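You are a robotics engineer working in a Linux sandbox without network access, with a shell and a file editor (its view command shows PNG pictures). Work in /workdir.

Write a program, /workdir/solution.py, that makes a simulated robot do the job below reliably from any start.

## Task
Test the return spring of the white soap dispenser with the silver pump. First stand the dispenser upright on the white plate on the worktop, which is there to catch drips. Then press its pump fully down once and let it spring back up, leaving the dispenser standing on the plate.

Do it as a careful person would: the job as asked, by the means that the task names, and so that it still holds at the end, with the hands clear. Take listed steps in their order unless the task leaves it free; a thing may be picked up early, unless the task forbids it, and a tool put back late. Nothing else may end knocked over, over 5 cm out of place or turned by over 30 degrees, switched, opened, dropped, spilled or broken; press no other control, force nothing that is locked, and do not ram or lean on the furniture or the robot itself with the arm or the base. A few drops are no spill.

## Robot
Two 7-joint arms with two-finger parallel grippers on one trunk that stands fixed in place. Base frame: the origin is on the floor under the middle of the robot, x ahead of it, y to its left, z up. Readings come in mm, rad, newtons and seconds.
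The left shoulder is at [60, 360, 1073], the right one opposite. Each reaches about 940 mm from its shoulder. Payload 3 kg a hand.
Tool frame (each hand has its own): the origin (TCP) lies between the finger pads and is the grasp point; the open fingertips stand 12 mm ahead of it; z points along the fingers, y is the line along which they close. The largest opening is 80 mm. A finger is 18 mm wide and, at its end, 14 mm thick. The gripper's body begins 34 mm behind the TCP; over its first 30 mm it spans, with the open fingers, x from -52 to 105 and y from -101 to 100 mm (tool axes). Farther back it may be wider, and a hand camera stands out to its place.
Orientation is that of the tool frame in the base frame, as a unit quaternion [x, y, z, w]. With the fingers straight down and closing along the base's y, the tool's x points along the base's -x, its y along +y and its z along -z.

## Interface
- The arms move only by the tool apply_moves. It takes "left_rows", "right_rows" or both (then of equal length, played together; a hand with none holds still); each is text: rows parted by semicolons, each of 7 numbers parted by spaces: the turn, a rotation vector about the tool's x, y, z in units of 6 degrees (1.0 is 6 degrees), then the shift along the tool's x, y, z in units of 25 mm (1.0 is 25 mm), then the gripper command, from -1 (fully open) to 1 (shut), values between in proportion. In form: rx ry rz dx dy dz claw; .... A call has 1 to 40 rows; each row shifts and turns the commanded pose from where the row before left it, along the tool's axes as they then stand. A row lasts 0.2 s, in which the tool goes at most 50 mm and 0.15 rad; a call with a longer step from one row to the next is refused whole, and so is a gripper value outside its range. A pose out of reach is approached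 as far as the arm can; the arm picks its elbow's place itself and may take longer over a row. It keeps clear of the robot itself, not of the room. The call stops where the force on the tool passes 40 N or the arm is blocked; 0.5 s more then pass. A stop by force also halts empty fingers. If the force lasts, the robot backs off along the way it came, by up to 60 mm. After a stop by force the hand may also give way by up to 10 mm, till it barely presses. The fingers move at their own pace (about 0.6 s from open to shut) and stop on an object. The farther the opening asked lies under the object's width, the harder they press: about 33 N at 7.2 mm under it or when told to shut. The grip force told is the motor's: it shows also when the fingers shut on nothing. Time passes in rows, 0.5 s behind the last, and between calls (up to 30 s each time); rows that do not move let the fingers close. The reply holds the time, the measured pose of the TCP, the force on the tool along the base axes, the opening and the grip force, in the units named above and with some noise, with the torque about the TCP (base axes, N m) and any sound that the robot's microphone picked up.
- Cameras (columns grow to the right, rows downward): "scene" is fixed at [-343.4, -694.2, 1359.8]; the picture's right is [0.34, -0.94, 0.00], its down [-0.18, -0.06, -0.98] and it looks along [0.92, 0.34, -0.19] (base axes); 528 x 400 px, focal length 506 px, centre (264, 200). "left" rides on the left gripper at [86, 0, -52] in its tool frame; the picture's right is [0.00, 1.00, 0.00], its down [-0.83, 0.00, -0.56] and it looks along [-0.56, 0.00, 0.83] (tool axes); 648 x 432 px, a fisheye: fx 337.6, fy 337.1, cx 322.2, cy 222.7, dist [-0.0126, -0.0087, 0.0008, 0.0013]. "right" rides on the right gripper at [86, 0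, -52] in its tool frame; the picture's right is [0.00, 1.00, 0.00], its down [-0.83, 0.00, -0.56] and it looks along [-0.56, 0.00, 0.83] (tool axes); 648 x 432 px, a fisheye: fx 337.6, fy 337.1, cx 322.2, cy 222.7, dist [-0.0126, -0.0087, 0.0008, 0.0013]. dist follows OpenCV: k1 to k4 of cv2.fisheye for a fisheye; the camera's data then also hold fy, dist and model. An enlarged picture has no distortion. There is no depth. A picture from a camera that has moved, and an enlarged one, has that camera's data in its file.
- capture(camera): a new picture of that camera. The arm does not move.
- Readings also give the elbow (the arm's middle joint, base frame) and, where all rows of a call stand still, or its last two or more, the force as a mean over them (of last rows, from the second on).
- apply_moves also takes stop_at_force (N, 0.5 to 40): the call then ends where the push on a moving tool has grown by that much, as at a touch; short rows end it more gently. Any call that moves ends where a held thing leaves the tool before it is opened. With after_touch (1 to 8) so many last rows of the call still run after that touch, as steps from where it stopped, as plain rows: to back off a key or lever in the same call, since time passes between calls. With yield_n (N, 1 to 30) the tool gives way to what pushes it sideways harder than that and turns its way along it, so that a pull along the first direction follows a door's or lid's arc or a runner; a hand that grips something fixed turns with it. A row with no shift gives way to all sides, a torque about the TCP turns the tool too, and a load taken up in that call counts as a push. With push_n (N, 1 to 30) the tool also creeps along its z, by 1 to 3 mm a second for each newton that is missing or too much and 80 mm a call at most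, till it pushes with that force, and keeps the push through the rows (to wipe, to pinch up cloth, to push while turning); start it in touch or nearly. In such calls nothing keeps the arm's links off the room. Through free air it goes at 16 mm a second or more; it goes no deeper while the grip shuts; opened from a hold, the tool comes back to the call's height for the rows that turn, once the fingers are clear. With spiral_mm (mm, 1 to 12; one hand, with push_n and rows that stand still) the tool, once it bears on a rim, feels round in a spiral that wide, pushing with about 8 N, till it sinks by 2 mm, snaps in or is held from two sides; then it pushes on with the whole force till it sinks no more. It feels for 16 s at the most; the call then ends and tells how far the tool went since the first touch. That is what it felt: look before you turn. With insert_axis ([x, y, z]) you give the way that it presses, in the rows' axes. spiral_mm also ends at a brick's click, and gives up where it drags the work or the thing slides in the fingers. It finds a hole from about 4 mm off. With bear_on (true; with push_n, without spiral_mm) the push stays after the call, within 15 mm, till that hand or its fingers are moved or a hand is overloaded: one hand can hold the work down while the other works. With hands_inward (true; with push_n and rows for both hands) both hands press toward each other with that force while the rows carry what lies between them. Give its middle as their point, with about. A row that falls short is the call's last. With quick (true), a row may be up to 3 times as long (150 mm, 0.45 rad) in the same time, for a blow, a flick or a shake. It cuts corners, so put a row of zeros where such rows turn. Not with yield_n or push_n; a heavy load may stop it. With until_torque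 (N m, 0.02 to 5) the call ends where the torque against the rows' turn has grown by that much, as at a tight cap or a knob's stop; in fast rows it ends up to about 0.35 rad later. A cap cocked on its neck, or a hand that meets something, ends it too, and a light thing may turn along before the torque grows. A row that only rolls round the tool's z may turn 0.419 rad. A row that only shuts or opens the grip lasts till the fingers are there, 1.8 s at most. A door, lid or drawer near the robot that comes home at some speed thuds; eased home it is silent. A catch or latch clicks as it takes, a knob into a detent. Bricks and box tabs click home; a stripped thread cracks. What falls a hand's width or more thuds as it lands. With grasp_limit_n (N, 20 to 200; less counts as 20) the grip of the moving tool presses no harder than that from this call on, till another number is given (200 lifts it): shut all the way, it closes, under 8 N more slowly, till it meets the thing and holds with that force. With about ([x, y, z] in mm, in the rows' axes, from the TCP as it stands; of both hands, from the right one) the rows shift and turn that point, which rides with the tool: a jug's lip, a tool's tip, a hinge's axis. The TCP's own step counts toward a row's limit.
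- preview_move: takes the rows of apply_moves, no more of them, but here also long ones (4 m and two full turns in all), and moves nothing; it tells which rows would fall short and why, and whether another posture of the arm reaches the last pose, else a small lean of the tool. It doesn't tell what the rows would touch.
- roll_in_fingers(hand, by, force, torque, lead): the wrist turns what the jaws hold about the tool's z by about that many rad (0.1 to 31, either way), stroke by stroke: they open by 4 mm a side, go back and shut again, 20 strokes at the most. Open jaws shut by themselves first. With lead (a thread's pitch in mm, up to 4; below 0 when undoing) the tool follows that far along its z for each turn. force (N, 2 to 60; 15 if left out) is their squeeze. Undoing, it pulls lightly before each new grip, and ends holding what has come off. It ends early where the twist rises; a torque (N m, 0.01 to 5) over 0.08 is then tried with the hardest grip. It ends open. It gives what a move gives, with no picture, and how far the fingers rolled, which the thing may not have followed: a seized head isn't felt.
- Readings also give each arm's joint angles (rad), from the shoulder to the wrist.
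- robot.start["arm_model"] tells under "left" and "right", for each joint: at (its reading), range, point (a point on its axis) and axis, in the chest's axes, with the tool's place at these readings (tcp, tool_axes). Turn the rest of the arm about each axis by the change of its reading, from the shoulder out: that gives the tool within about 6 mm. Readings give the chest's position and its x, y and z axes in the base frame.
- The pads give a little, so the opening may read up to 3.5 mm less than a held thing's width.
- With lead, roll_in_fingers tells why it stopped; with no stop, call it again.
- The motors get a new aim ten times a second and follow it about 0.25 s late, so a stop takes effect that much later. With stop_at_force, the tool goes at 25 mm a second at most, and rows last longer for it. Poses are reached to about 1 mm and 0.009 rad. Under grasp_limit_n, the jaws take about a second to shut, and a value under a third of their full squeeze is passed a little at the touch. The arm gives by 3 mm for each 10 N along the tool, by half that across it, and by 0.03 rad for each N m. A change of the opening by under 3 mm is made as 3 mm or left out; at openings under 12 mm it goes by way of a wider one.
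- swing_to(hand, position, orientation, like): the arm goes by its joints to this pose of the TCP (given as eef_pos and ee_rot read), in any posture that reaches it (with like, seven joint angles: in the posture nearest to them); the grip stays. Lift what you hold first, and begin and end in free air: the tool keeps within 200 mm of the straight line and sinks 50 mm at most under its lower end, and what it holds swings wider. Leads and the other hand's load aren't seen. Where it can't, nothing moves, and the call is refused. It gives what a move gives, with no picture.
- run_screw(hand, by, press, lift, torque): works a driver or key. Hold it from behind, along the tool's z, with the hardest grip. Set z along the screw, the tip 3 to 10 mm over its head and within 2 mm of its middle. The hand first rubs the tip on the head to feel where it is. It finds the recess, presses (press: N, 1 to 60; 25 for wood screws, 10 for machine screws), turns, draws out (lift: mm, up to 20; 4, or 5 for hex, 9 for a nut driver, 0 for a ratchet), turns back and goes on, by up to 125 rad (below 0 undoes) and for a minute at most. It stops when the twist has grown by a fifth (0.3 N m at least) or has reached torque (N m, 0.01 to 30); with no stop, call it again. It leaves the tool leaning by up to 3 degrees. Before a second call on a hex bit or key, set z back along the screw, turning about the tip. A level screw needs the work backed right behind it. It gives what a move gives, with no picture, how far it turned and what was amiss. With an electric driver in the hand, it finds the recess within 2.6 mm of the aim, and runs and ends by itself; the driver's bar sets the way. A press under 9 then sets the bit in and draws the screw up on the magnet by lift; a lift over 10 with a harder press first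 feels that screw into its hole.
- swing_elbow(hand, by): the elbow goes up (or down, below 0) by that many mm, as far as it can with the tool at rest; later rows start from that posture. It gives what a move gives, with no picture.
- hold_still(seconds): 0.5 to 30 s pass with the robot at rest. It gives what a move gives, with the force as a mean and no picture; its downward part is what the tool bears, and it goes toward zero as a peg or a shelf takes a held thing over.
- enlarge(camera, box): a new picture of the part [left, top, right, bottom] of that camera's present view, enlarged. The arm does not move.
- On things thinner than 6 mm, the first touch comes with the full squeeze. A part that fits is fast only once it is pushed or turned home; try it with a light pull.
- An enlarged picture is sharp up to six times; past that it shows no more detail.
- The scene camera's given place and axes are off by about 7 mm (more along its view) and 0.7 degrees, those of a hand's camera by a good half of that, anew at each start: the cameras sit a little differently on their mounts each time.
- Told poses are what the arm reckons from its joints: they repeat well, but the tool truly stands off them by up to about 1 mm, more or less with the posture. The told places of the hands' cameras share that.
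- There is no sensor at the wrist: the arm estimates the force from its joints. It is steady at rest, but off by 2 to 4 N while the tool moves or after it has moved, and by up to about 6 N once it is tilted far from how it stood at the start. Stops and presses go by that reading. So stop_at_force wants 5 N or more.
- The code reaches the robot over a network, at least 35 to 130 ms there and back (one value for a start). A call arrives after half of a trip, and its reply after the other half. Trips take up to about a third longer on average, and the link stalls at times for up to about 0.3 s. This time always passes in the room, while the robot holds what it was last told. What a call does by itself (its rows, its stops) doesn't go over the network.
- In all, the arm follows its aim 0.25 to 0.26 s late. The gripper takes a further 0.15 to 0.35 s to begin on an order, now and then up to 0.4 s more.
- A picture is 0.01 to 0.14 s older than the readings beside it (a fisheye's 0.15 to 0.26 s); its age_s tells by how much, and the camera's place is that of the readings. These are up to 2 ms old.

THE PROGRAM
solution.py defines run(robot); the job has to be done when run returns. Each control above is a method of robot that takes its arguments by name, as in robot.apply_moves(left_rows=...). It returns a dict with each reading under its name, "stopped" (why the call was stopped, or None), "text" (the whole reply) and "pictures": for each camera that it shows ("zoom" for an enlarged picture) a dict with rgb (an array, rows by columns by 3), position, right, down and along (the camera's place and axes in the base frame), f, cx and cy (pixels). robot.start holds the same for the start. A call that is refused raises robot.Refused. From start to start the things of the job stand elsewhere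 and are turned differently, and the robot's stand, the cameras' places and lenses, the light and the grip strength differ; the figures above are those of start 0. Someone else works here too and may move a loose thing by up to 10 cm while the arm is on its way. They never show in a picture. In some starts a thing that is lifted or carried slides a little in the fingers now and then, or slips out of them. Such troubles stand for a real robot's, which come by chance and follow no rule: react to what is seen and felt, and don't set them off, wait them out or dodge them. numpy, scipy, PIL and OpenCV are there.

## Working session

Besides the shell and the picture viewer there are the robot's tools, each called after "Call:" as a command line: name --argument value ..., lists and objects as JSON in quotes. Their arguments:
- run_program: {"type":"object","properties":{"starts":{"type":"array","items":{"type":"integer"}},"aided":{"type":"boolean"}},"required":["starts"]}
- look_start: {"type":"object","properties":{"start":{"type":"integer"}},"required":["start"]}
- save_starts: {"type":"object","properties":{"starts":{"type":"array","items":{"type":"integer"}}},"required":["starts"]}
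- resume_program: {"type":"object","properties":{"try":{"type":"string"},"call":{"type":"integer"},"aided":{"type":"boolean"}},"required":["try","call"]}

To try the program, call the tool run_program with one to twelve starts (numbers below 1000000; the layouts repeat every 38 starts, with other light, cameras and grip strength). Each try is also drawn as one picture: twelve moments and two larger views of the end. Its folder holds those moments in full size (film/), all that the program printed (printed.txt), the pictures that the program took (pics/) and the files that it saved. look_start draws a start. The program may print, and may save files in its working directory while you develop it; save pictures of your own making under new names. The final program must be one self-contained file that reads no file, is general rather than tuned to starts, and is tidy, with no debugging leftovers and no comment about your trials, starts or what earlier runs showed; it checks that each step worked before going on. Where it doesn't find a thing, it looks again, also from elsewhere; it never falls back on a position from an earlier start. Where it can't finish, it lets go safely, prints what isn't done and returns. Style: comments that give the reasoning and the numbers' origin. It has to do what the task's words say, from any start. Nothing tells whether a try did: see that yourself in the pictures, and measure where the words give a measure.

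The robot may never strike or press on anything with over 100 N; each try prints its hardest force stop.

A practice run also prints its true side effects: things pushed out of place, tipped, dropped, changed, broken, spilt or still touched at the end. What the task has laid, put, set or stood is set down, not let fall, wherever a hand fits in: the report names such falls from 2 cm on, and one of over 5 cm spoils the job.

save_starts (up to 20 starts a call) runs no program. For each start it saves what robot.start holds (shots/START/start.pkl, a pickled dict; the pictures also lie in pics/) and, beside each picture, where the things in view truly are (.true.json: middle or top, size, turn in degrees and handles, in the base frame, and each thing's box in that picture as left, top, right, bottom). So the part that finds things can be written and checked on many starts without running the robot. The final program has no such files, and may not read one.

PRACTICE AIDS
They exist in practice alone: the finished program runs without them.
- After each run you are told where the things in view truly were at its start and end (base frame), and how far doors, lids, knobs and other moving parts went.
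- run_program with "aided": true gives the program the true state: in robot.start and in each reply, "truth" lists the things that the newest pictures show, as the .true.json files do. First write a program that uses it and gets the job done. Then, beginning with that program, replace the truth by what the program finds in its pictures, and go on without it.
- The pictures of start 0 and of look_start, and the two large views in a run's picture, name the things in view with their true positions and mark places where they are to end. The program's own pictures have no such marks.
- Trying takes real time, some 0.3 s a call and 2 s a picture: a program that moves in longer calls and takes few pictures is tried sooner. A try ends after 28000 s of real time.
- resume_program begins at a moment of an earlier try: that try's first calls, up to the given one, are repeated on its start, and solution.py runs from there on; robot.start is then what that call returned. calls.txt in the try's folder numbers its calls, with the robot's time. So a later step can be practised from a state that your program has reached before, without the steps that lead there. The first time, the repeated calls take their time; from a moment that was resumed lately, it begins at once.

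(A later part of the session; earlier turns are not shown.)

View /workdir/pics/z.png

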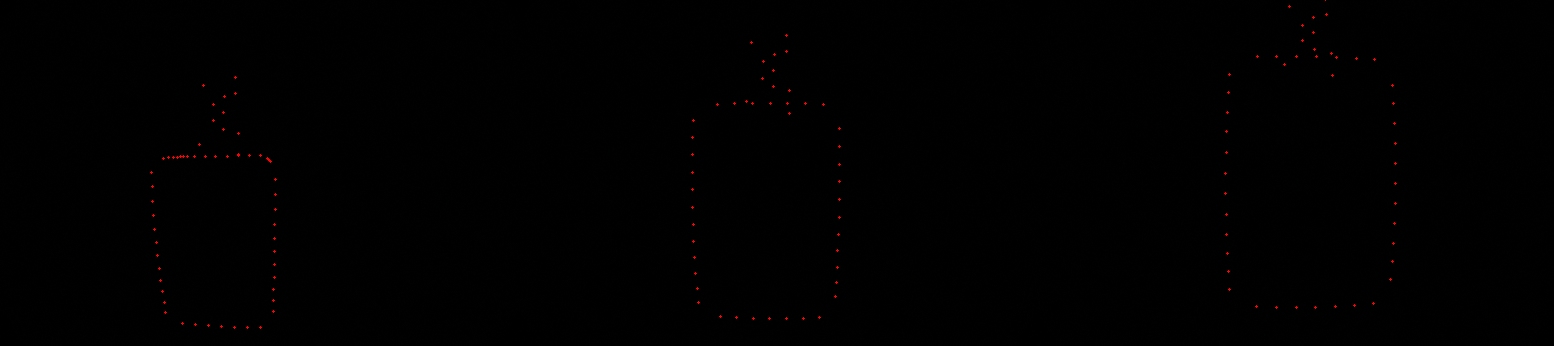

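```bash
cd /workdir && ls -la . src dev && wc -l src/* && cat dev/build.sh dev/show.sh dev/rec.py && cat src/a_head.py src/b_eyes.py
```

```text
.:
total 96
drwxr-xr-x  9 agent agent  4096 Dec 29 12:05 .
drwxr-xr-x 22 root  root   4096 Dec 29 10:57 ..
drwxr-xr-x  2 agent agent  4096 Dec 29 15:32 dev
drwxr-xr-x  2 agent agent  4096 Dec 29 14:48 pics
drwxr-xr-x 63 agent agent  4096 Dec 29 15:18 runs
drwxr-xr-x 50 agent agent  4096 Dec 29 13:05 shots
-rw-r--r--  1 agent agent 55678 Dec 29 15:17 solution.py
drwxr-xr-x  2 agent agent  4096 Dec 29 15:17 src
drwxr-xr-x  2 agent agent  4096 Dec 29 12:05 src_old
drwxr-xr-x  3 agent agent  4096 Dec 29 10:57 start0
-rw-r--r--  1 agent agent  1007 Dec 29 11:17 summ.py

dev:
total 164
drwxr-xr-x 2 agent agent 4096 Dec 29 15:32 .
drwxr-xr-x 9 agent agent 4096 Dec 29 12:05 ..
-rw-r--r-- 1 agent agent 6417 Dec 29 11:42 aided_job.py
-rwxr-xr-x 1 agent agent  225 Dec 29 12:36 build.sh
-rw-r--r-- 1 agent agent  772 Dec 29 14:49 cov.py
-rw-r--r-- 1 agent agent  728 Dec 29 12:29 cov2.py
-rw-r--r-- 1 agent agent  765 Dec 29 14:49 cov3.py
-rw-r--r-- 1 agent agent 2279 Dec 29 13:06 data.py
-rw-r--r-- 1 agent agent  850 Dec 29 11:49 exp1.py
-rw-r--r-- 1 agent agent  632 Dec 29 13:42 exp2.py
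-rw-r--r-- 1 agent agent 2006 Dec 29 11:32 geo.py
-rw-r--r-- 1 agent agent 1692 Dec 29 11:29 kin.py
-rw-r--r-- 1 agent agent 5975 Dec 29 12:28 lay.pkl
-rw-r--r-- 1 agent agent  713 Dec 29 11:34 map.py
-rw-r--r-- 1 agent agent 1894 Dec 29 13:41 model.pkl
-rw-r--r-- 1 agent agent  790 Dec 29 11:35 plantest.py
-rw-r--r-- 1 agent agent 1203 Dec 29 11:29 reach.py
-rw-r--r-- 1 agent agent 2304 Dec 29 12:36 rec.py
-rw-r--r-- 1 agent agent  868 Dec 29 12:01 sheet.py
-rwxr-xr-x 1 agent agent  788 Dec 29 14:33 show.sh
-rw-r--r-- 1 agent agent  734 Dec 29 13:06 t_close.py
-rw-r--r-- 1 agent agent 1175 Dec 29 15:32 t_close2.py
-rw-r--r-- 1 agent agent  572 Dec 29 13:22 t_disp.py
-rw-r--r-- 1 agent agent  313 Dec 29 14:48 t_far.py
-rw-r--r-- 1 agent agent 1589 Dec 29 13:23 t_fly.py
-rw-r--r-- 1 agent agent  639 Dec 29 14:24 t_joint.py
-rw-r--r-- 1 agent agent  484 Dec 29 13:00 t_mount.py
-rw-r--r-- 1 agent agent 1027 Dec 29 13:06 t_mount2.py
-rw-r--r-- 1 agent agent 1059 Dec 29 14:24 t_moves.py
-rw-r--r-- 1 agent agent  773 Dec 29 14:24 t_null.py
-rw-r--r-- 1 agent agent  893 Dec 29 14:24 t_null2.py
-rw-r--r-- 1 agent agent  949 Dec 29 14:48 t_obs.py
-rw-r--r-- 1 agent agent  411 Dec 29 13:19 t_plate.py
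-rw-r--r-- 1 agent agent  629 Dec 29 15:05 t_plate2.py
-rw-r--r-- 1 agent agent  652 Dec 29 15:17 t_pump.py
-rw-r--r-- 1 agent agent  881 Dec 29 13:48 t_slide.py
-rw-r--r-- 1 agent agent  760 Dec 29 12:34 t_slide2.py
-rw-r--r-- 1 agent agent  406 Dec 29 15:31 t_v.py
-rw-r--r-- 1 agent agent  297 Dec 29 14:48 t_zoom.py

src:
total 76
drwxr-xr-x 2 agent agent  4096 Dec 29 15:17 .
drwxr-xr-x 9 agent agent  4096 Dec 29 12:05 ..
-rw-r--r-- 1 agent agent  1641 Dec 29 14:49 a_head.py
-rw-r--r-- 1 agent agent 13653 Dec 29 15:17 b_eyes.py
-rw-r--r-- 1 agent agent 13780 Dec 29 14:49 c_room.py
-rw-r--r-- 1 agent agent  5097 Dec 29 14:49 d_hand.py
-rw-r--r-- 1 agent agent  4934 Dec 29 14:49 e_plan.py
-rw-r--r-- 1 agent agent 14269 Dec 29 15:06 f_job.py
   49 src/a_head.py
  269 src/b_eyes.py
  290 src/c_room.py
  115 src/d_hand.py
  100 src/e_plan.py
  309 src/f_job.py
 1132 total
#!/bin/bash
# dev build: with logging
cd /workdir; cat src/a_head.py src/b_eyes.py src/c_room.py src/d_hand.py src/e_plan.py src/f_job.py dev/rec.py > solution.py; python -c "import ast;ast.parse(open('solution.py').read())"
#!/bin/bash
# compact view of runs' logs
for d in /workdir/runs/$1; do echo "== $(basename $d): $(cat $d/printed.txt | tail -1 | cut -c1-120)"; awk '
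/# plan/ {printf "PLAN %s %s in%s | ",$3,$4,$NF}
/# still/ {if($(NF-1)<0.3||$(NF-1)-$NF<0.1) printf "%s/%s ",$(NF-1),$NF}
/# plate/ {if($NF<0.4) printf "P%s ",$NF}
/# disp/ {if($NF<0.42) printf "D%s ",$NF}
/# gripped/ {g=$3; n=0; printf "G%s ",$3}
/# haul/ {n++; if($5=="None"||$5-g>2.5||g-$5>2.5) printf "h%s:%s ",n,$5}
/# down/ {printf "down%s%s(%s) ",$3,($4=="True"?"":"!"),n}
/# aside/ {printf "ASIDE%s,%s ",$3,$4}
/# stuck/ {printf "STUCK%s ",$3}
/# (stroke|sunk)/ {printf "%s%s ",$2,$3}
/REFUSED/ {printf "REFUSED "}
/preview/ {if($0!~/every row/) printf "NOPREV "}
/Traceback/ {printf "TRACEBACK "}
END{print ""}' $d/log.txt; done


import pickle, builtins, traceback
LOG = open('log.txt', 'w')
REC = None
def fmt(x):
    if isinstance(x, np.ndarray) and x.shape == (6,): return str([*x[:3].round(1).tolist(), *np.degrees(x[3:]).round(1).tolist()])
    if isinstance(x, np.ndarray): return str(x.round(2).tolist())
    return f"{x:.2f}" if isinstance(x, (float, np.floating)) else str(x)
def note(*a):
    builtins.print('  #', *map(fmt, a), file=LOG, flush=True)
    if REC.log: REC.log[-1].setdefault('tag', a[0]); REC.log[-1].setdefault('notes', []).append(a)
class Recorder:
    def __init__(s, robot):
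        s.r = robot; s.start = robot.start; s.Refused = robot.Refused; s.log = []; s.T = {}; s.n = 0; s.last = dict(robot.start); s.side = 'left'; s.rec(robot.start, 'start', {})
    def rec(s, rep, name, kw):
        for t in rep.get('truth', []): s.T[t['name']] = t
        s.last.update({k: v for k, v in rep.items() if k not in ('pictures', 'truth', 'text')})
        if rep.get('pictures'):
            s.log.append(dict(n=s.n, pictures=rep['pictures'], truth=dict(s.T), read=dict(s.last)))
        if name == 'preview_move': builtins.print(s.n, 'preview', rep['text'][:200].replace('\n', ' '), file=LOG, flush=True)
        elif name != 'start':
            side = s.side = 'left' if 'left_rows' in kw else 'right' if 'right_rows' in kw else kw.get('hand', kw.get('camera', s.side))
            d = s.T.get('soap dispenser', {}); p = s.T.get('side plate', {}); r = s.last
            builtins.print(s.n, name[:5], r['time'], side[0], r[side + '_eef_pos'], 'F', r[side + '_contact_force'], 'gap', r[side + '_finger_gap'], '| D', d.get('centre'), d.get('yaw'), d.get('tilt'), 'P', p.get('centre', [0])[:2], 'pump', s.T.get('soap pump', {}).get('now'), rep.get('stopped') or '', rep.get('sound', ''), file=LOG, flush=True)
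    def __getattr__(s, name):
        def f(**kw):
            s.n += 1
            try: rep = getattr(s.r, name)(**kw)
            except s.Refused as e: builtins.print(s.n, name, 'REFUSED', e, file=LOG, flush=True); raise
            s.rec(rep, name, kw); return rep
        return f
_run = run
def run(robot):
    global REC
    REC = Recorder(robot)
    try: _run(REC)
    except Exception: traceback.print_exc(file=LOG); LOG.flush(); raise
    finally: pickle.dump(REC.log, open('log.pkl', 'wb'))
"""Stand the soap dispenser on the plate, then press its pump fully down once.

Units are mm, rad, N and s, in the robot's base frame unless "kitchen" is said.
"""
from dataclasses import dataclass
from functools import cached_property
from itertools import chain, product

import cv2
import numpy as np
from scipy.spatial.transform import Rotation

UP = np.array([0.0, 0.0, 1.0])
SHOULDER = {"left": np.array([60.0, 360.0, 1073.0]), "right": np.array([60.0, -360.0, 1073.0])}
INWARD = {"left": -1, "right": 1}
OPEN, SHUT = -1.0, 1.0
CAMERA_PLACE = (86.0, 0.0, -52.0)
CAMERA_AXES = {"right": (0, 1, 0), "down": (-0.8264, 0, -0.5632), "along": (-0.5632, 0, 0.8264)}

WORKTOP, HOB_TOP = 910.0, 916.0
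HOB_WIDTH, HOB_DEPTH = 590.0, 510.0
PLATE_RADIUS, PLATE_RIM, PLATE_WELL = 95.0, 928.0, 917.0

BODY_HALF, BODY_HEIGHT, BODY_ROUND = 36.0, 110.5, 8.0
HEAD_TOP, STROKE = 166.0, 13.0

APPROACH = 70.0
FLOAT, LEG, FOOT_RADIUS, REACH = 13.0, 40.0, 55.0, 970.0
END_INWARDS = np.radians([-65, -40, -15, 20, 45, 70, 100])
RELAY_SPOTS = [(135, v, HOB_TOP) for v in (-220, -100, 20, 140)] + [(60, v, WORKTOP) for v in (-370, -500)]
RELAY_COST, DEAD_END_COST = 1.5, 10.0
SHARP = 0.1
SAFE_HEIGHT = 1090.0
ROUNDS, CENTRED, MOST_SLIDE, MOVED_BY = 30, 20.0, 8.0, 100.0
SURVEY_INWARDS = np.radians([20, -25, 65, -65])
SWEEP = (490, 250, 0, -250, -690, -470)
PLATE_SEEN, DISPENSER_SEEN, WORTH_A_ZOOM, STILL_SEEN = 0.26, 0.36, 0.24, 0.2


class Trouble(Exception):
    """Something that keeps the job from going on."""


def unit(angle):
    return np.array([np.cos(angle), np.sin(angle), 0.0])


def wrap(angle):
    return (angle + np.pi) % (2 * np.pi) - np.pi


# ---------------------------------------------------------------- pictures

class View:
    """A picture with its camera. `shift` is the mount's error, in the camera's own axes."""

    def __init__(self, picture, shift=(0.0, 0.0, 0.0)):
        self.rgb = np.asarray(picture["rgb"], np.float32)
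        self.axes = np.array([picture["right"], picture["down"], picture["along"]], float)
        self.position = np.asarray(picture["position"], float) + np.asarray(shift) @ self.axes
        self.focal = np.array([picture["f"], picture.get("fy", picture["f"])], float)
        self.centre = np.array([picture["cx"], picture["cy"]], float)
        self.dist = picture["dist"] if picture.get("model") == "fisheye" else None
        self.size = np.array(self.rgb.shape[1::-1])
        # In logarithms a contrast is the same in any light; the 10 calms the grain of dark parts.
        self.log = np.log(cv2.GaussianBlur(self.rgb, (0, 0), 1.0) + 10)
        self.grey = self.log.mean(2)

    def project(self, points):
        p = (np.asarray(points, float) - self.position) @ self.axes.T
        if self.dist is None:
            return p[..., :2] / np.maximum(p[..., 2:], 1e-3) * self.focal + self.centre
        r = np.hypot(p[..., 0], p[..., 1]) + 1e-9
        angle = np.arctan2(r, p[..., 2])
        bent = angle * np.polyval([*self.dist[::-1], 1.0], angle ** 2)
        return p[..., :2] * (bent / r)[..., None] * self.focal + self.centre

    def read(self, image, points):
        """The image's values where these points (rows by columns by 3) show; NaN out of view."""
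        pixels = self.project(points)
        values = cv2.remap(image, pixels.clip(-1e4, 1e4).astype(np.float32), None, cv2.INTER_LINEAR)
        seen = np.all((pixels > 2) & (pixels < self.size - 3), axis=-1)
        if self.dist is not None:  # the fisheye's corners are black from 1 rad on
            seen &= np.linalg.norm((pixels - self.centre) / self.focal, axis=-1) < 1.0
        values[~seen] = np.nan
        return values

    @cached_property
    def edges(self):
        """The gradient's square (xx, xy, yy), scaled so that a faint edge counts like a hard one."""
        gx, gy = (cv2.Scharr(self.log, -1, *order) for order in ((1, 0), (0, 1)))
        square = np.stack([(gx * gx).sum(2), (gx * gy).sum(2), (gy * gy).sum(2)], -1)
        power = square[..., 0] + square[..., 2]
        power += 10 * np.percentile(power, 30)
        return square / np.sqrt(power * cv2.dilate(power, np.ones((21, 21))))[..., None]

    def edge_score(self, points, tangents):
        """How well edges run along each outline: the mean over its points, from -1 to 1."""
        xx, xy, yy = np.moveaxis(self.read(self.edges, points), -1, 0)
        tx, ty = np.moveaxis(self.project(points + tangents) - self.project(points), -1, 0)
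        across = ((xx - yy) * (ty * ty - tx * tx) - 4 * xy * tx * ty) / (tx * tx + ty * ty + 1e-9)
        return np.nan_to_num(across).mean(-1)

    def whiteness(self, kitchen):
        """1 where the picture is white, 0 on the beige worktop and on dark things."""
        tint = cv2.GaussianBlur(self.log[..., 2] - self.log[..., 0], (0, 0), 1.5)
        bare = kitchen.to_base([[(u, v * side, WORKTOP) for u in range(-80, 280, 15)
                                 for v in range(310, 650, 15) for side in (1, -1)]])
        beige, light = (np.nanmedian(self.read(image, bare)) for image in (tint, self.grey))
        return np.clip((tint - beige) / 0.08, 0, 1).astype(np.float32) * (self.grey > light - 0.6)


def place(points, guesses):
    """A model's points, for each guess (x, y, z, heading, pitch, roll) of its place."""
    guesses = np.atleast_2d(guesses)
    turns = Rotation.from_euler("ZYX", guesses[:, 3:]).as_matrix()
    return guesses[:, None, :3] + points @ turns.transpose(0, 2, 1)


def grid(spans, counts):
    """Offsets spread evenly over +-spans."""
    lines = [np.linspace(-s, s, n) if s else [0.0] for s, n in zip(spans, np.broadcast_to(counts, len(spans)))]
    return np.stack(np.meshgrid(*lines), -1).reshape(-1, len(spans))


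def mount_shift(picture):
    """How far a hand's camera sits off its told place, from where the open fingers show."""
    view = View({**picture, "position": CAMERA_PLACE, **CAMERA_AXES})
    share = np.linspace(0.1, 0.9, 12)[:, None]
    border, to_white = [], []
    for side in (1, -1):
        corner = np.array([7.6, 50 * side, -4.1])
        border += [corner + share * (0, 0, 15), corner + share * (-18, 0, 0)]
        to_white += [(0, side, 0)] * 12 + [(0, 0, -1)] * 12
    border, to_white = np.vstack(border), np.array(to_white)
    best = np.zeros(3)
    for spans, count, reach in (((15, 15, 26), 25, 1.2), ((1.5, 1.5, 2.5), 9, 0.5), ((0.5, 0.5, 0.7), 7, 0.3)):
        shifts = best + grid(spans, count)
        points = border - (shifts @ view.axes)[:, None]
        step = view.read(view.grey, points + reach * to_white) - view.read(view.grey, points - reach * to_white)
        lines = np.nan_to_num(step).clip(-1, 1).reshape(len(shifts), 4, -1).mean(2)
        best = shifts[np.argmax(lines.mean(1) + lines.min(1))]
    return best


def find_kitchen(views):
    """The kitchen's frame, from the black hob in its light worktop; None if it isn't seen."""
    along = np.linspace(-0.47, 0.47, 30) * HOB_WIDTH
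    deep = np.linspace(15, 280, 12)
    edge = np.array([(0, v, HOB_TOP) for v in along]
                    + [(u, s * HOB_WIDTH / 2, HOB_TOP) for s in (1, -1) for u in deep])
    out = np.array([(-1, 0, 0)] * 30 + [(0, s, 0) for s in (1, -1) for _ in deep], float)
    lights = [np.clip(np.exp(v.grey - np.percentile(v.grey, 85)), 0.27, 0.63) / 0.36 for v in views]

    def contrast(guesses, reach):
        outer, inner = place(edge + reach * out, guesses), place(edge - reach * out, guesses)
        return np.mean([np.nan_to_num(view.read(light, outer) - view.read(light, inner)).mean(1)
                        for view, light in zip(views, lights)], 0)

    best = np.array([600.0, 0, 0, 0, 0, 0])
    for x, y, turn, counts, reach in ((350, 600, 1.2, (15, 25, 1, 21, 1, 1), 40), (50, 50, 0.12, 7, 15),
                                      (16, 16, 0.04, 9, 4), (4, 4, 0.01, 5, 2)):
        guesses = best + grid((x, y, 0, turn, 0, 0), counts)
        best = guesses[np.argmax(contrast(guesses, reach))]
    return Kitchen(best[:2], best[3]) if contrast(best, 12)[0] > 0.5 else None


def body_rods():
    """The body's twelve rounded edges: ends, radius, and the two faces that each lies between."""
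    core = np.diag([BODY_HALF, BODY_HALF, BODY_HEIGHT / 2]) - BODY_ROUND * np.eye(3)
    for along, a, b in (core, np.roll(core, 1, 0), np.roll(core, 2, 0)):
        for faces in product((a, -a), (b, -b)):
            middle = BODY_HEIGHT / 2 * UP + sum(faces)
            yield middle - along, middle + along, BODY_ROUND, faces


BODY = list(body_rods())
NECK = [((0, 0, 112), (0, 0, 126), 13, ()), ((0, 0, 129), (0, 0, 151), 3.4, ()), ((0, 0, 153), (0, 0, 165), 11, ())]
SPOUT = [((14, 0, 159), (58, 0, 158), 3, ())]


def outline(rods, guess, view):
    """Points and tangents, in the model's own frame, where the lines of sight graze its rods."""
    eye = Rotation.from_euler("ZYX", guess[3:]).inv().apply(view.position - guess[:3])
    points, tangents = [], []
    for start, end, radius, faces in rods:
        length = np.linalg.norm(np.subtract(end, start))
        along = np.subtract(end, start) / length
        across = np.cross(along, eye - start)
        distance = np.linalg.norm(across)
        cos = min(radius / distance, 1.0)
        for side in (1, -1):
            normal = (cos * np.cross(across, along) + side * np.sqrt(1 - cos ** 2) * across) / distance
            if all(normal @ face >= 0 for face in faces):
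                count = int(length / 4)
                points += list(np.linspace(start, end, count) + radius * normal)
                tangents += [along] * count
    return np.array(points), np.array(tangents)


def outline_score(view, rods, guesses):
    """Edge scores for guesses that lie close enough together to share one outline."""
    guesses = np.atleast_2d(guesses)
    points, tangents = outline(rods, guesses.mean(0), view)
    placed = place(points, guesses)
    return view.edge_score(placed, place(points + tangents, guesses) - placed)


def best_outline(view, rods, batches):
    """The best guess in several batches of them, and its edge score."""
    scores = [outline_score(view, rods, batch) for batch in batches]
    best = np.argmax(np.concatenate(scores))
    return np.concatenate(batches)[best], np.concatenate(scores)[best]


def fit_standing(view, guess, reach, turn):
    """The upright dispenser's place within `reach` mm and `turn` rad of a guess, and its edge score."""
    for reach, turn, step in ((reach, turn, 1.6), (1.5, min(turn, 0.04), 0.5)):
        shifts = grid((reach, reach, 0, 0, 0, 0), int(2 * reach / step) + 1)
        turns = grid((0, 0, 0, turn, 0, 0), int(2 * turn * BODY_HALF / step) + 1)
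        guess, score = best_outline(view, BODY + NECK, [guess + t + shifts for t in turns])
    return guess, score


def still_there(view, guess, turn):
    """The dispenser's place near a guess; None if it doesn't show there, or shows better where it may have been moved."""
    found, score = fit_standing(view, guess, 8, turn)
    tile = grid((8, 8, 0, 0, 0, 0), 9)
    others = [found + shift + tile for shift in grid((108, 108, 0, 0, 0, 0), 13)
              if 20 < np.linalg.norm(shift) < MOVED_BY + 15
              and np.linalg.norm(found[:3] + shift[:3] + 55 * UP - view.position) > 110]
    rival = best_outline(view, BODY + NECK, others)[1]
    note("still", found, score, rival)
    return found if score > max(STILL_SEEN, rival) else None


def ring(radius, height, count=24):
    angles = np.linspace(0, 2 * np.pi, count, endpoint=False)
    return np.stack([radius * np.cos(angles), radius * np.sin(angles), np.full(count, height)], -1)


def white_spots(view, kitchen, inner, outer):
    """The worktop's likeliest places for a white thing: `inner` points on it, `outer` ones beside it.

    The points' x runs toward the camera.
    """
    white = view.whiteness(kitchen)
    spots = kitchen.to_base(grid((210, 780, 0), (53, 196, 1)) + (120, -120, WORKTOP))
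    toward = view.position - spots
    guesses = np.column_stack([spots, np.arctan2(toward[:, 1], toward[:, 0]), np.zeros((len(spots), 2))])
    scores = (np.nan_to_num(view.read(white, place(inner, guesses))).mean(1)
              - np.nan_to_num(view.read(white, place(outer, guesses)), nan=0.5).mean(1))
    for _ in range(4):
        best = np.argmax(scores)
        if scores[best] < 0.25:
            return
        yield spots[best]
        scores[np.linalg.norm(spots - spots[best], axis=1) < 25] = 0


def spout_scores(view, guess):
    """For each of the four faces, how plainly a shiny rod stands out over it."""
    rod = np.linspace((22, 0, 159), (56, 0, 158), 12)
    scores = []
    for quarter in range(4):
        points = place(rod, guess + (0, 0, 0, quarter * np.pi / 2, 0, 0))[0]
        across = np.cross(points[-1] - points[0], points[0] - view.position)
        profile = view.read(view.grey, points + np.arange(-8, 9)[:, None, None] * across / np.linalg.norm(across))
        best = 0
        for middle in range(5, 12):
            flanks = profile[[middle - 5, middle + 5]]
            core = profile[middle - 3:middle + 4]
            out = np.maximum(core.max(0) - flanks.max(0), 0) + np.maximum(flanks.min(0) - core.min(0), 0)
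            best = max(best, np.percentile(np.nan_to_num(out), 20))
        scores.append(best)
    return np.array(scores)


def fit_plate(view, guess, reach):
    """The middle of the plate's well within `reach` of a guess, and its edge score."""
    out = ring(1, 0, 120)
    toward = (view.position - guess) * (1, 1, 0)
    rim = PLATE_RADIUS * out + np.outer(PLATE_RIM - PLATE_WELL - 3 * (out @ toward / np.linalg.norm(toward)).clip(0), UP)
    guess = np.array([guess[0], guess[1], PLATE_WELL])
    for reach, step in ((reach, 2.2), (2.2, 0.7)):
        middles = guess + grid((reach, reach, 0), int(2 * reach / step) + 1)
        scores = view.edge_score(middles[:, None] + rim, np.cross(UP, out))
        guess = middles[np.argmax(scores)]
    return guess, scores.max()


def plate_moved(view, middle):
    """Whether the rim shows plainly better elsewhere."""
    return fit_plate(view, middle, MOVED_BY + 10)[1] > fit_plate(view, middle, CENTRED)[1] + 0.03


def foot_drop(view, guess, last=np.nan):
    """How far under its guessed place the held body's near foot edge shows; None if it doesn't.

    It leaves the picture at a drop of about 15 mm. An edge of the room, such as the plate's rim, may
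    show more sharply just beyond it, so an edge where the foot was `last` seen goes first.
    """
    drops = np.arange(-8, 20, 0.25)
    edge = place(np.linspace((-33.5, -24, 2.2), (-33.5, 24, 2.2), 48), guess)
    profile = view.read(view.log, edge - drops[:, None, None] * UP).reshape(len(drops), 6, 8, 3).mean(2)
    steps = np.nan_to_num(np.median(np.linalg.norm(profile[4:] - profile[:-4], axis=-1), axis=1))
    for candidates in (steps * (np.abs(drops[2:-2] - last) < 1.6), steps):
        if candidates.max() > SHARP:
            return drops[2 + np.argmax(candidates)]
    return None


def head_sunk(view, guess):
    """How far under its top the pump's head shows, in mm."""
    depths = np.arange(-2, STROKE + 1)
    guesses = guess + grid((1.5, 1.5, 0, 0, 0, 0), 5)
    scores = [outline_score(view, NECK[2:], guesses - (0, 0, depth, 0, 0, 0)).max() for depth in depths]
    return depths[np.argmax(scores)]
```

```bash
cd /workdir && cat src/c_room.py src/d_hand.py
```

```text
# ---------------------------------------------------------------- the room

class Kitchen:
    """The kitchen's frame: origin at the middle of the hob's front edge, u to the wall, v left."""

    SOLIDS = np.array([
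        (-92, 600, -2000, 656, 0, HOB_TOP),      # worktop with the hob
        (-2000, 0, -2000, -617, 0, WORKTOP),     # its other leg, with the sink
        (505, 900, -2000, 2000, 0, 2500),        # back wall
        (175, 600, 330, 660, 1355, 2500),        # wall cupboards and their handles
        (135, 175, 370, 400, 1395, 1600),
        (175, 600, -2000, -297, 1355, 2500),
        (135, 175, -370, -340, 1395, 1600),
        (60, 600, -300, 330, 1635, 2500),        # hood
        (-80, 600, 665, 1300, 0, 1800),          # fridge
        (285, 600, 410, 620, 0, 1165),           # kettle
        (415, 600, -300, -140, 0, 1200),         # oven gloves
        (360, 600, -410, -350, 0, 1110),         # round pot, as two boxes, and the utensils in it
        (385, 600, -438, -322, 0, 1110),
        (330, 600, -470, -300, 1110, 1240),
        (285, 600, -560, -310, 0, 928),          # the board under the pot
        (410, 600, -900, -560, 0, 1200),         # boards leaning on the wall
        (130, 600, -1400, -850, 0, 1120),        # toaster
    ], float)

    def __init__(self, origin, angle):
        self.origin = np.array([origin[0], origin[1], 0.0])
        self.angle = angle
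        self.axes = np.array([unit(angle), unit(angle + np.pi / 2), UP])

    def to_base(self, points):
        return self.origin + np.asarray(points, float) @ self.axes

    def from_base(self, points):
        return (np.asarray(points, float) - self.origin) @ self.axes.T

    def distance(self, points):
        """How far each point lies from the nearest solid."""
        p = self.from_base(points)[..., None, :]
        out = np.maximum(np.maximum(self.SOLIDS[:, 0::2] - p, p - self.SOLIDS[:, 1::2]), 0)
        return np.linalg.norm(out, axis=-1).min(-1)

    def level(self, foot, plate, margin=0.0):
        """The height of what lies under a foot point; None if there is a step within `margin` of it."""
        u, v, _ = self.from_base(foot)
        on_hob = min(u, HOB_WIDTH / 2 - abs(v))
        on_plate = PLATE_RADIUS - np.linalg.norm((foot - plate)[:2])
        if abs(on_hob) < margin or -margin < on_plate < 1.2 * margin:
            return None
        return PLATE_WELL if on_plate > 0 else HOB_TOP if on_hob > 0 else WORKTOP

    def route(self, start, end):
        """Corners of a way over the worktop that passes behind the hob's keys."""
        a, b = self.from_base(start), self.from_base(end)
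        line = np.linspace(a, b, 40)
        corners = []
        if np.any((line[:, 0] < 110) & (line[:, 1] > -275) & (line[:, 1] < 215)):
            corners = [self.to_base((115, v, 0)) for v in (-280, 220)
                       if min(a[1], b[1]) < v < max(a[1], b[1])]
        if b[1] < a[1]:
            corners.reverse()
        return np.array([start, *corners, end])[:, :2]


# ---------------------------------------------------------------- hand poses

def tool_axes(pose):
    """Rotation matrices of poses (x, y, z, heading, tilt, roll)."""
    pose = np.asarray(pose, float)
    angles = np.stack([pose[..., 3], pose[..., 5], pose[..., 4] + np.pi / 2], -1)
    return Rotation.from_euler("ZXY", angles.reshape(-1, 3)).as_matrix().reshape(*pose.shape[:-1], 3, 3)


def pose_by(foot, heading, back, height, tilt):
    return np.array([*(np.asarray(foot) - back * unit(heading) + height * UP), heading, tilt, 0.0])


@dataclass(frozen=True)
class Grip:
    """A way to hold the dispenser: the TCP's place against its foot point, and what the fingers close on."""
    back: float
    height: float
    tilt: float
    width: float
    faces: tuple  # the hand's possible headings, in quarter turns from the spout's

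    def pose(self, foot, heading):
        return pose_by(foot, heading, self.back, self.height, self.tilt)

    def held(self, pose):
        """The dispenser's place (foot, heading, pitch, roll) in a hand at this pose."""
        guess = pose - (0, 0, 0, 0, self.tilt, 0)
        guess[:3] = place(np.array([[self.back, 0, -self.height]]), guess)[0, 0]
        return guess


BY_BODY = Grip(17, 86, np.radians(33), 2 * BODY_HALF, (0, 1, -1))
BY_EDGE = Grip(24, 92, np.radians(28), 2 * BODY_HALF, (0, 1, -1))
BY_SPOUT = Grip(27, 159, np.radians(36), 6, (2,))


def touch_pose(foot, heading, tilt):
    """The pose in which the shut fingertips' lower edge, at (9, 0, 12) in the tool, lies on the pump's middle."""
    sin, cos = np.sin(tilt), np.cos(tilt)
    return pose_by(foot, heading, 12 * cos - 9 * sin, HEAD_TOP + 12 * sin + 9 * cos, tilt)


def raised(pose, height):
    return pose + (0, 0, height, 0, 0, 0)


def backed(pose, distance):
    out = np.array(pose)
    out[:3] -= distance * tool_axes(pose)[:, 2]
    return out


def stand_off(side, foot, heading):
    far = np.interp(np.linalg.norm((foot - SHOULDER[side])[:2]), (520, 680), (0, 1))
    return pose_by(foot - 90 * far * unit(bearing(side, foot)), heading, 85, 218, np.radians(62 - 17 * far))


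def bearing(side, point):
    d = np.asarray(point)[..., :2] - SHOULDER[side][:2]
    return np.arctan2(d[..., 1], d[..., 0])


def inward_heading(side, point, inward):
    """The heading that is turned by `inward` from the arm's bearing toward the other arm."""
    return bearing(side, point) + INWARD[side] * inward


def in_wrist_range(side, point, heading):
    """The same heading, within half a turn of the middle of the last joint's range."""
    middle = inward_heading(side, point, np.pi / 4)
    return middle + wrap(heading - middle)


def sample(path, step=40.0, turn=0.15):
    out = [np.asarray(path[0], float)]
    for end in path[1:]:
        start = out[-1]
        n = max(np.linalg.norm(end[:3] - start[:3]) / step, np.linalg.norm(end[3:] - start[3:]) / turn)
        out.extend(np.linspace(start, end, max(1, int(np.ceil(n))) + 1)[1:])
    return np.array(out)


def park_pose(side):
    heading = -INWARD[side] * np.radians(10)
    return np.array([*(SHOULDER[side] + 270 * unit(heading))[:2], 1270, heading, np.pi / 2, 0])


def survey_pose(side, point, inward, back):
    heading = inward_heading(side, point, inward)
    spot = point - back * unit(heading)
    reach = np.clip(np.linalg.norm((spot - SHOULDER[side])[:2]), 290, 660)
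    x, y, _ = SHOULDER[side] + reach * unit(bearing(side, spot))
    return np.array([x, y, 1230, heading, np.radians(84), 0])


# ---------------------------------------------------------------- rehearsing

class Arm:
    """An arm's joints, to rehearse paths before the real arm takes one."""

    HAND_BALLS = np.array(
        [(0, y, z, 26) for y in (-80, -40, 0, 40, 80) for z in (-55, -90)]
        + [(0, -46, -5, 18), (0, 46, -5, 18), (95, 0, -68, 20), (-40, 0, -64, 25),
           (0, 0, -135, 60), (0, 0, -200, 50), (0, 0, -245, 50)], float)

    def __init__(self, side, start):
        self.side = side
        model = start["arm_model"][side]
        chest, chest_axes = np.array(start["chest position"]), np.array(start["chest axes"])
        self.at = np.array(model["at"])
        self.low, self.high = np.array(model["range"]).T
        self.points = chest + np.array(model["point"]) @ chest_axes
        self.hinges = np.array(model["axis"]) @ chest_axes
        self.tcp = chest + np.array(model["tcp"]) @ chest_axes
        self.axes = (np.array(model["tool_axes"]) @ chest_axes).T
        self.random = np.random.default_rng(0)

    def links(self, angles):
        """For each posture: the TCP, the tool's axes, and each joint's point and hinge."""
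        turn, shift = np.tile(np.eye(3), (len(angles), 1, 1)), np.zeros((len(angles), 3))
        points, hinges = [], []
        for point, hinge, change in zip(self.points, self.hinges, (angles - self.at).T):
            points.append(turn @ point + shift)
            hinges.append(turn @ hinge)
            turn = turn @ Rotation.from_rotvec(np.outer(change, hinge)).as_matrix()
            shift = points[-1] - turn @ point
        return turn @ self.tcp + shift, turn @ self.axes, np.stack(points, 1), np.stack(hinges, 1)

    def step(self, angles, poses):
        """The postures one least-squares step nearer to the poses, and how far off these were."""
        tcp, axes, points, hinges = self.links(angles)
        turn = Rotation.from_matrix(tool_axes(poses) @ axes.transpose(0, 2, 1))
        error = np.hstack([(poses[:, :3] - tcp) / 300, turn.as_rotvec()])
        effects = np.concatenate([np.cross(hinges, tcp[:, None] - points) / 300, hinges], 2)
        for _ in range(2):
            normal = effects.transpose(0, 2, 1) @ effects + 2e-4 * np.eye(6)
            moved = angles + (effects @ np.linalg.solve(normal, error[..., None]))[..., 0].clip(-0.4, 0.4)
            effects = effects * ((moved > self.low) & (moved < self.high))[..., None]
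        return moved.clip(self.low, self.high), 300 * np.linalg.norm(error, axis=1)

    def settle(self, angles, poses, steps):
        """The postures that reach the poses from these angles on, and which of them do."""
        angles, open_ = np.array(angles), np.arange(len(angles))
        for _ in range(steps):
            angles[open_], off = self.step(angles[open_], poses[open_])
            open_ = open_[off > 2]
            if not len(open_):
                break
        return angles, ~np.isin(np.arange(len(angles)), open_)

    def postures(self, pose):
        """Postures for one pose, with the elbow upright or leaning to either side."""
        ahead = INWARD[self.side] * bearing(self.side, pose)
        twist = ahead - INWARD[self.side] * pose[3]
        seeds = [(ahead - 0.8 * lean, 0.5, lean, 1.6, 0, 1.2, twist) for lean in (0, 0.5, -0.5, 1, -1)]
        angles, reached = self.settle(seeds, np.tile(pose, (len(seeds), 1)), 30)
        return angles[reached]

    def clearance(self, angles, kitchen):
        """For each posture: the arm's gap to the furniture, and the hand's lowest point."""
        tcp, axes, points, _ = self.links(angles)
        balls = tcp[:, None] + self.HAND_BALLS[:, :3] @ axes.transpose(0, 2, 1)
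        forearm = np.linspace(points[:, 3], points[:, 5], 5, axis=1)
        gap = np.minimum((kitchen.distance(balls) - self.HAND_BALLS[:, 3]).min(1),
                         kitchen.distance(forearm).min(1) - 62)
        return gap, (balls[..., 2] - self.HAND_BALLS[:, 3]).min(1)

    def strain(self, angles, kitchen):
        """How badly each posture suits the arm: 0 is easy, about 1 is at some limit."""
        gap, _ = self.clearance(angles, kitchen)
        elbow = self.links(angles)[2][:, 3]
        to_stops = np.minimum(angles - self.low, self.high - angles)
        shares = [to_stops.min(1) / 0.3,
                  np.abs(angles[:, 5]) / 0.3,
                  (angles[:, 3] - 0.47) / 0.4,
                  (np.linalg.norm(elbow[:, :2], axis=1) - 180) / 100,
                  (elbow[:, 2] - 1100) / 150,
                  (gap - 8) / 20]
        return np.where((gap < 8) | (to_stops[:, :6].min(1) < 0.1), np.inf, np.sum(np.clip(1 - np.array(shares), 0, None) ** 2, 0))

    def easiest(self, pose, kitchen):
        """The posture that suits a pose best; None if none reaches it."""
        postures = self.postures(pose)
        strains = self.strain(postures, kitchen) if len(postures) else [np.inf]
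        return postures[np.argmin(strains)] if np.isfinite(min(strains)) else None

    def swings_clear(self, starts, ends, kitchen):
        """Which swings by the joints keep off the furniture and above the dispenser."""
        angles = np.linspace(starts, ends, 25)
        gap, lowest = (x.reshape(25, -1) for x in self.clearance(angles.reshape(-1, 7), kitchen))
        return ((gap.min(0) > np.minimum(gap[[0, -1]].min(0) - 2, 25))
                & (lowest.min(0) > np.minimum(lowest[0] - 2, SAFE_HEIGHT)))

    def stopovers(self, start, goal, kitchen):
        """The first postures of the ways to a goal in one to three clear swings, the shortest first."""
        stops = (np.linspace(start, goal, 900) + self.random.normal(0, 0.45, (900, 7))).clip(self.low, self.high)
        gap, lowest = self.clearance(stops, kitchen)
        stops = np.vstack([goal, stops[(gap > 30) & (lowest > SAFE_HEIGHT) & (self.strain(stops, kitchen) < 1)]])
        firsts = stops[self.swings_clear(start, stops, kitchen)]
        lasts = stops[self.swings_clear(stops, goal, kitchen)]
        if not len(firsts):
            return firsts
        between = np.linalg.norm(firsts[:, None] - lasts, axis=2)
        lasts, between = lasts[between.argmin(1)], between.min(1)
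        length = np.linalg.norm(firsts - start, axis=1) + between + np.linalg.norm(goal - lasts, axis=1)
        order = np.argsort(length + 2 * (between > 0))
        return firsts[order[self.swings_clear(firsts, lasts, kitchen)[order]]]

    def rehearse(self, angles, paths, kitchen):
        """The strain along each path from its joint angles on (infinite: can't), and the last angles."""
        paths = [sample(path, 30, 0.1) for path in paths]
        lengths = np.array([len(path) for path in paths])
        angles = np.array(angles)
        worst, total = np.zeros(len(paths)), np.zeros(len(paths))
        for index in range(lengths.max()):
            live = np.flatnonzero(np.isfinite(worst) & (index < lengths))
            if not len(live):
                break
            angles[live], reached = self.settle(angles[live], np.array([paths[k][index] for k in live]), 8)
            strain = np.where(reached, self.strain(angles[live], kitchen), np.inf)
            worst[live] = np.maximum(worst[live], strain)
            total[live] += strain
        return worst + total / lengths, angles


# ---------------------------------------------------------------- moving

class Hand:
    """One arm with its gripper and camera. `readings` is shared by both and always the newest."""

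    def __init__(self, robot, readings, side):
        self.robot, self.readings, self.side = robot, readings, side
        self.arm = Arm(side, robot.start)
        self.shift = mount_shift(robot.start["pictures"][side])
        self.claw, self.grip = OPEN, BY_BODY

    def call(self, control, **arguments):
        reply = getattr(self.robot, control)(**arguments)
        self.readings.update(reply)
        return reply

    def read(self, name):
        return np.array(self.readings[f"{self.side}_{name}"], float)

    @property
    def pose(self):
        position = self.read("eef_pos")
        heading, roll, pitch = Rotation.from_quat(self.read("ee_rot")).as_euler("ZXY")
        return np.array([*position, in_wrist_range(self.side, position, heading), wrap(pitch - np.pi / 2), roll])

    def is_at(self, pose):
        off = self.pose - pose
        return np.linalg.norm(off[:3]) < 8 and np.abs(wrap(off[3:])).max() < 0.06

    def look(self):
        return View(self.call("capture", camera=self.side)["pictures"][self.side], self.shift)

    def zoom(self, view, point, radius):
        """An enlarged picture of what lies within `radius` mm of a point in the present view."""
        half = view.focal * radius / np.linalg.norm(point - view.position)
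        middle = view.project(point).clip(half, view.size - half)
        box = [int(x) for x in (*(middle - half), *(middle + half))]
        enlarged = View(self.call("enlarge", camera=self.side, box=box)["pictures"]["zoom"])
        enlarged.position = view.position
        return enlarged

    def rows(self, poses):
        """The rows that lead from each pose to the next."""
        axes = tool_axes(poses)
        back = axes[:-1].transpose(0, 2, 1)
        turns = Rotation.from_matrix(back @ axes[1:]).as_rotvec() / np.radians(6)
        shifts = np.einsum("nij,nj->ni", back, np.diff(poses[:, :3], axis=0)) / 25
        return {f"{self.side}_rows": ";".join(" ".join(f"{x:.4f}" for x in (*turn, *shift, self.claw))
                                              for turn, shift in zip(turns, shifts))}

    def play(self, poses, still=2, **options):
        """Run through the poses and come to rest; why the call was stopped, or None."""
        return self.call("apply_moves", **self.rows(np.array([*poses] + [poses[-1]] * still)), **options)["stopped"]

    def go(self, *path, step=30.0, turn=0.1, **options):
        """Go straight from pose to pose; whether the hand got to the last one."""
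        poses = sample([self.pose, *path], step, turn)
        for first in range(0, len(poses) - 1, 38):
            part = poses[first:first + 39]
            if self.play(part, **options) or not self.is_at(part[-1]):
                return False
        return True

    def can_follow(self, path):
        """Whether the robot itself expects to get through these poses from where it is."""
        poses = sample([self.pose, *path])
        poses = poses[np.linspace(0, len(poses) - 1, min(len(poses), 41)).round().astype(int)]
        try:
            return "fall short" not in self.robot.preview_move(**self.rows(poses))["text"]
        except self.robot.Refused:
            return False

    def swing(self, position, axes, posture):
        try:
            return not self.call("swing_to", hand=self.side, position=position.tolist(), like=posture.tolist(),
                                 orientation=Rotation.from_matrix(axes).as_quat().tolist())["stopped"]
        except self.robot.Refused:
            return False

    def fly(self, kitchen, pose, posture):
        """Swing the empty hand to a pose above the things, by stopovers where the straight swing isn't clear."""
        for _ in range(5):
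            for stop in self.arm.stopovers(self.read("joint angles"), posture, kitchen)[:6]:
                if np.array_equal(stop, posture):
                    if self.swing(pose[:3], tool_axes(pose), posture):
                        return self.is_at(pose)
                elif self.swing(*(x[0] for x in self.arm.links(stop[None])[:2]), stop):
                    break
        return False

    def park(self, kitchen):
        """Draw the empty hand back in front of its shoulder."""
        pose = park_pose(self.side)
        if not self.is_at(pose) and not self.fly(kitchen, pose, self.arm.easiest(pose, kitchen)):
            self.go(pose)

    def set_claw(self, claw):
        """Six rows and the half second behind them cover the gripper's delay and its 0.6 s of travel."""
        self.claw = claw
        self.play([self.pose], still=6)

    @property
    def touched(self):
        """Whether the last call was stopped by a force."""
        return "force" in (self.readings["stopped"] or "")

    @property
    def holds(self):
        return self.claw == SHUT and abs(self.read("finger_gap") - self.grip.width + 1) < 4

    @property
    def held(self):
        return self.grip.held(self.pose)
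```

```bash
cd /workdir && cat src/e_plan.py
```

```text
# ---------------------------------------------------------------- planning

@dataclass
class Carry:
    """One hand taking the dispenser to a foot point."""
    side: str
    grip: Grip
    posture: np.ndarray  # joint angles at the stand-off
    way: np.ndarray      # grip poses, from where it stands to over the end
    end: np.ndarray
    inward: float        # the hand's heading there, against the arm's bearing
    cost: float

    @property
    def way_out(self):
        return way_in(self.side, self.grip, self.end, self.way[-1, 3])[::-1]

    @property
    def key(self):
        """The same for carries that differ only by what measuring anew changes."""
        return self.side, self.grip, self.inward, *np.round(self.end / 100), round(self.way[0, 3])


def way_between(side, grip, kitchen, plate, start, heading, end, end_inward):
    """Grip poses, LEG apart at most, that float the dispenser from one foot point to over another."""
    corners = np.pad(kitchen.route(start, end), ((0, 0), (0, 4)))
    feet = sample(corners, LEG)[:, :3]
    near_plate = np.linalg.norm((feet - plate)[:, :2], axis=1) < PLATE_RADIUS + FOOT_RADIUS + LEG
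    feet[:, 2] = np.where(near_plate, PLATE_RIM, HOB_TOP) + FLOAT
    inwards = np.linspace(INWARD[side] * (heading - bearing(side, start)), end_inward, len(feet))
    return np.array([grip.pose(start, heading)]
                    + [grip.pose(foot, inward_heading(side, foot, a)) for foot, a in zip(feet, inwards)])


def way_in(side, grip, foot, heading):
    pose = grip.pose(foot, heading)
    return [stand_off(side, foot, heading), backed(pose, APPROACH), pose]


def carries(arms, grip, kitchen, plate, start, spout, ends, spent):
    """All single carries to these ends that an arm can do, the easiest first."""
    found = []
    for arm in arms:
        options = []
        for face in grip.faces:
            heading = in_wrist_range(arm.side, start, spout + face * np.pi / 2)
            path = way_in(arm.side, grip, start, heading)
            postures = arm.postures(path[0])
            if not len(postures):
                continue
            costs, gripping = arm.rehearse(postures, [path] * len(postures), kitchen)
            for k, end, inward in product(np.argsort(costs)[:2], ends, END_INWARDS):
                if np.isfinite(costs[k]) and np.linalg.norm(end - SHOULDER[arm.side]) < REACH:
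                    way = way_between(arm.side, grip, kitchen, plate, start, heading, end, inward)
                    options.append((Carry(arm.side, grip, postures[k], way, end, inward, costs[k]), gripping[k]))
        if options:
            paths = [[*c.way, *c.way_out] for c, _ in options]
            costs, _ = arm.rehearse([angles for _, angles in options], paths, kitchen)
            for (carry, _), cost in zip(options, costs):
                carry.cost = max(carry.cost, cost) + 0.1 * abs(carry.way[-1, 3] - carry.way[0, 3])
            found += [carry for carry, _ in options if np.isfinite(carry.cost) and carry.key not in spent]
    return sorted(found, key=lambda carry: carry.cost)


def plans(arms, grip, kitchen, plate, start, spout, spent=()):
    """The first carries of the ways to the plate, the easiest first."""
    spots = [spot for spot in kitchen.to_base(RELAY_SPOTS) if np.linalg.norm(spot - start) > 40]
    if grip is BY_BODY:
        found = carries(arms, grip, kitchen, plate, start, spout, [plate], spent)
    else:
        found, spots = [], [spot for spot in spots if spot[2] == WORKTOP]
    best = found[0].cost if found else np.inf
    if best < RELAY_COST:
        return found
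    onward = {}
    for relay in carries(arms, grip, kitchen, plate, start, spout, spots, spent):
        relay.cost += RELAY_COST
        turned = wrap(spout + relay.way[-1, 3] - relay.way[0, 3])
        state = (*relay.end, round(turned / 0.3))
        if state not in onward and relay.cost < best:
            rest = carries(arms, BY_BODY, kitchen, plate, relay.end, turned, [plate], spent)
            onward[state] = rest[0].cost if rest else DEAD_END_COST
        relay.cost += onward.get(state, DEAD_END_COST)
        best = min(best, relay.cost)
        found.append(relay)
    return sorted(found, key=lambda carry: carry.cost)


def presses(arm, kitchen, foot):
    """Headings, tilts and postures for pressing the pump: the easiest and steepest first."""
    options = []
    for tilt, inward in product(np.radians([82, 72, 60, 48]), np.radians([-60, -35, -15, 20, 50, 80])):
        touch = touch_pose(foot, inward_heading(arm.side, foot, inward), tilt)
        posture = arm.easiest(raised(touch, 60), kitchen)
        if posture is not None:
            cost = arm.rehearse([posture], [[raised(touch, 60), raised(touch, -STROKE - 5)]], kitchen)[0][0]
            options.append((cost - tilt, touch[3], tilt, posture))
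    return [option[1:] for option in sorted(options, key=lambda option: option[0]) if np.isfinite(option[0])]
```

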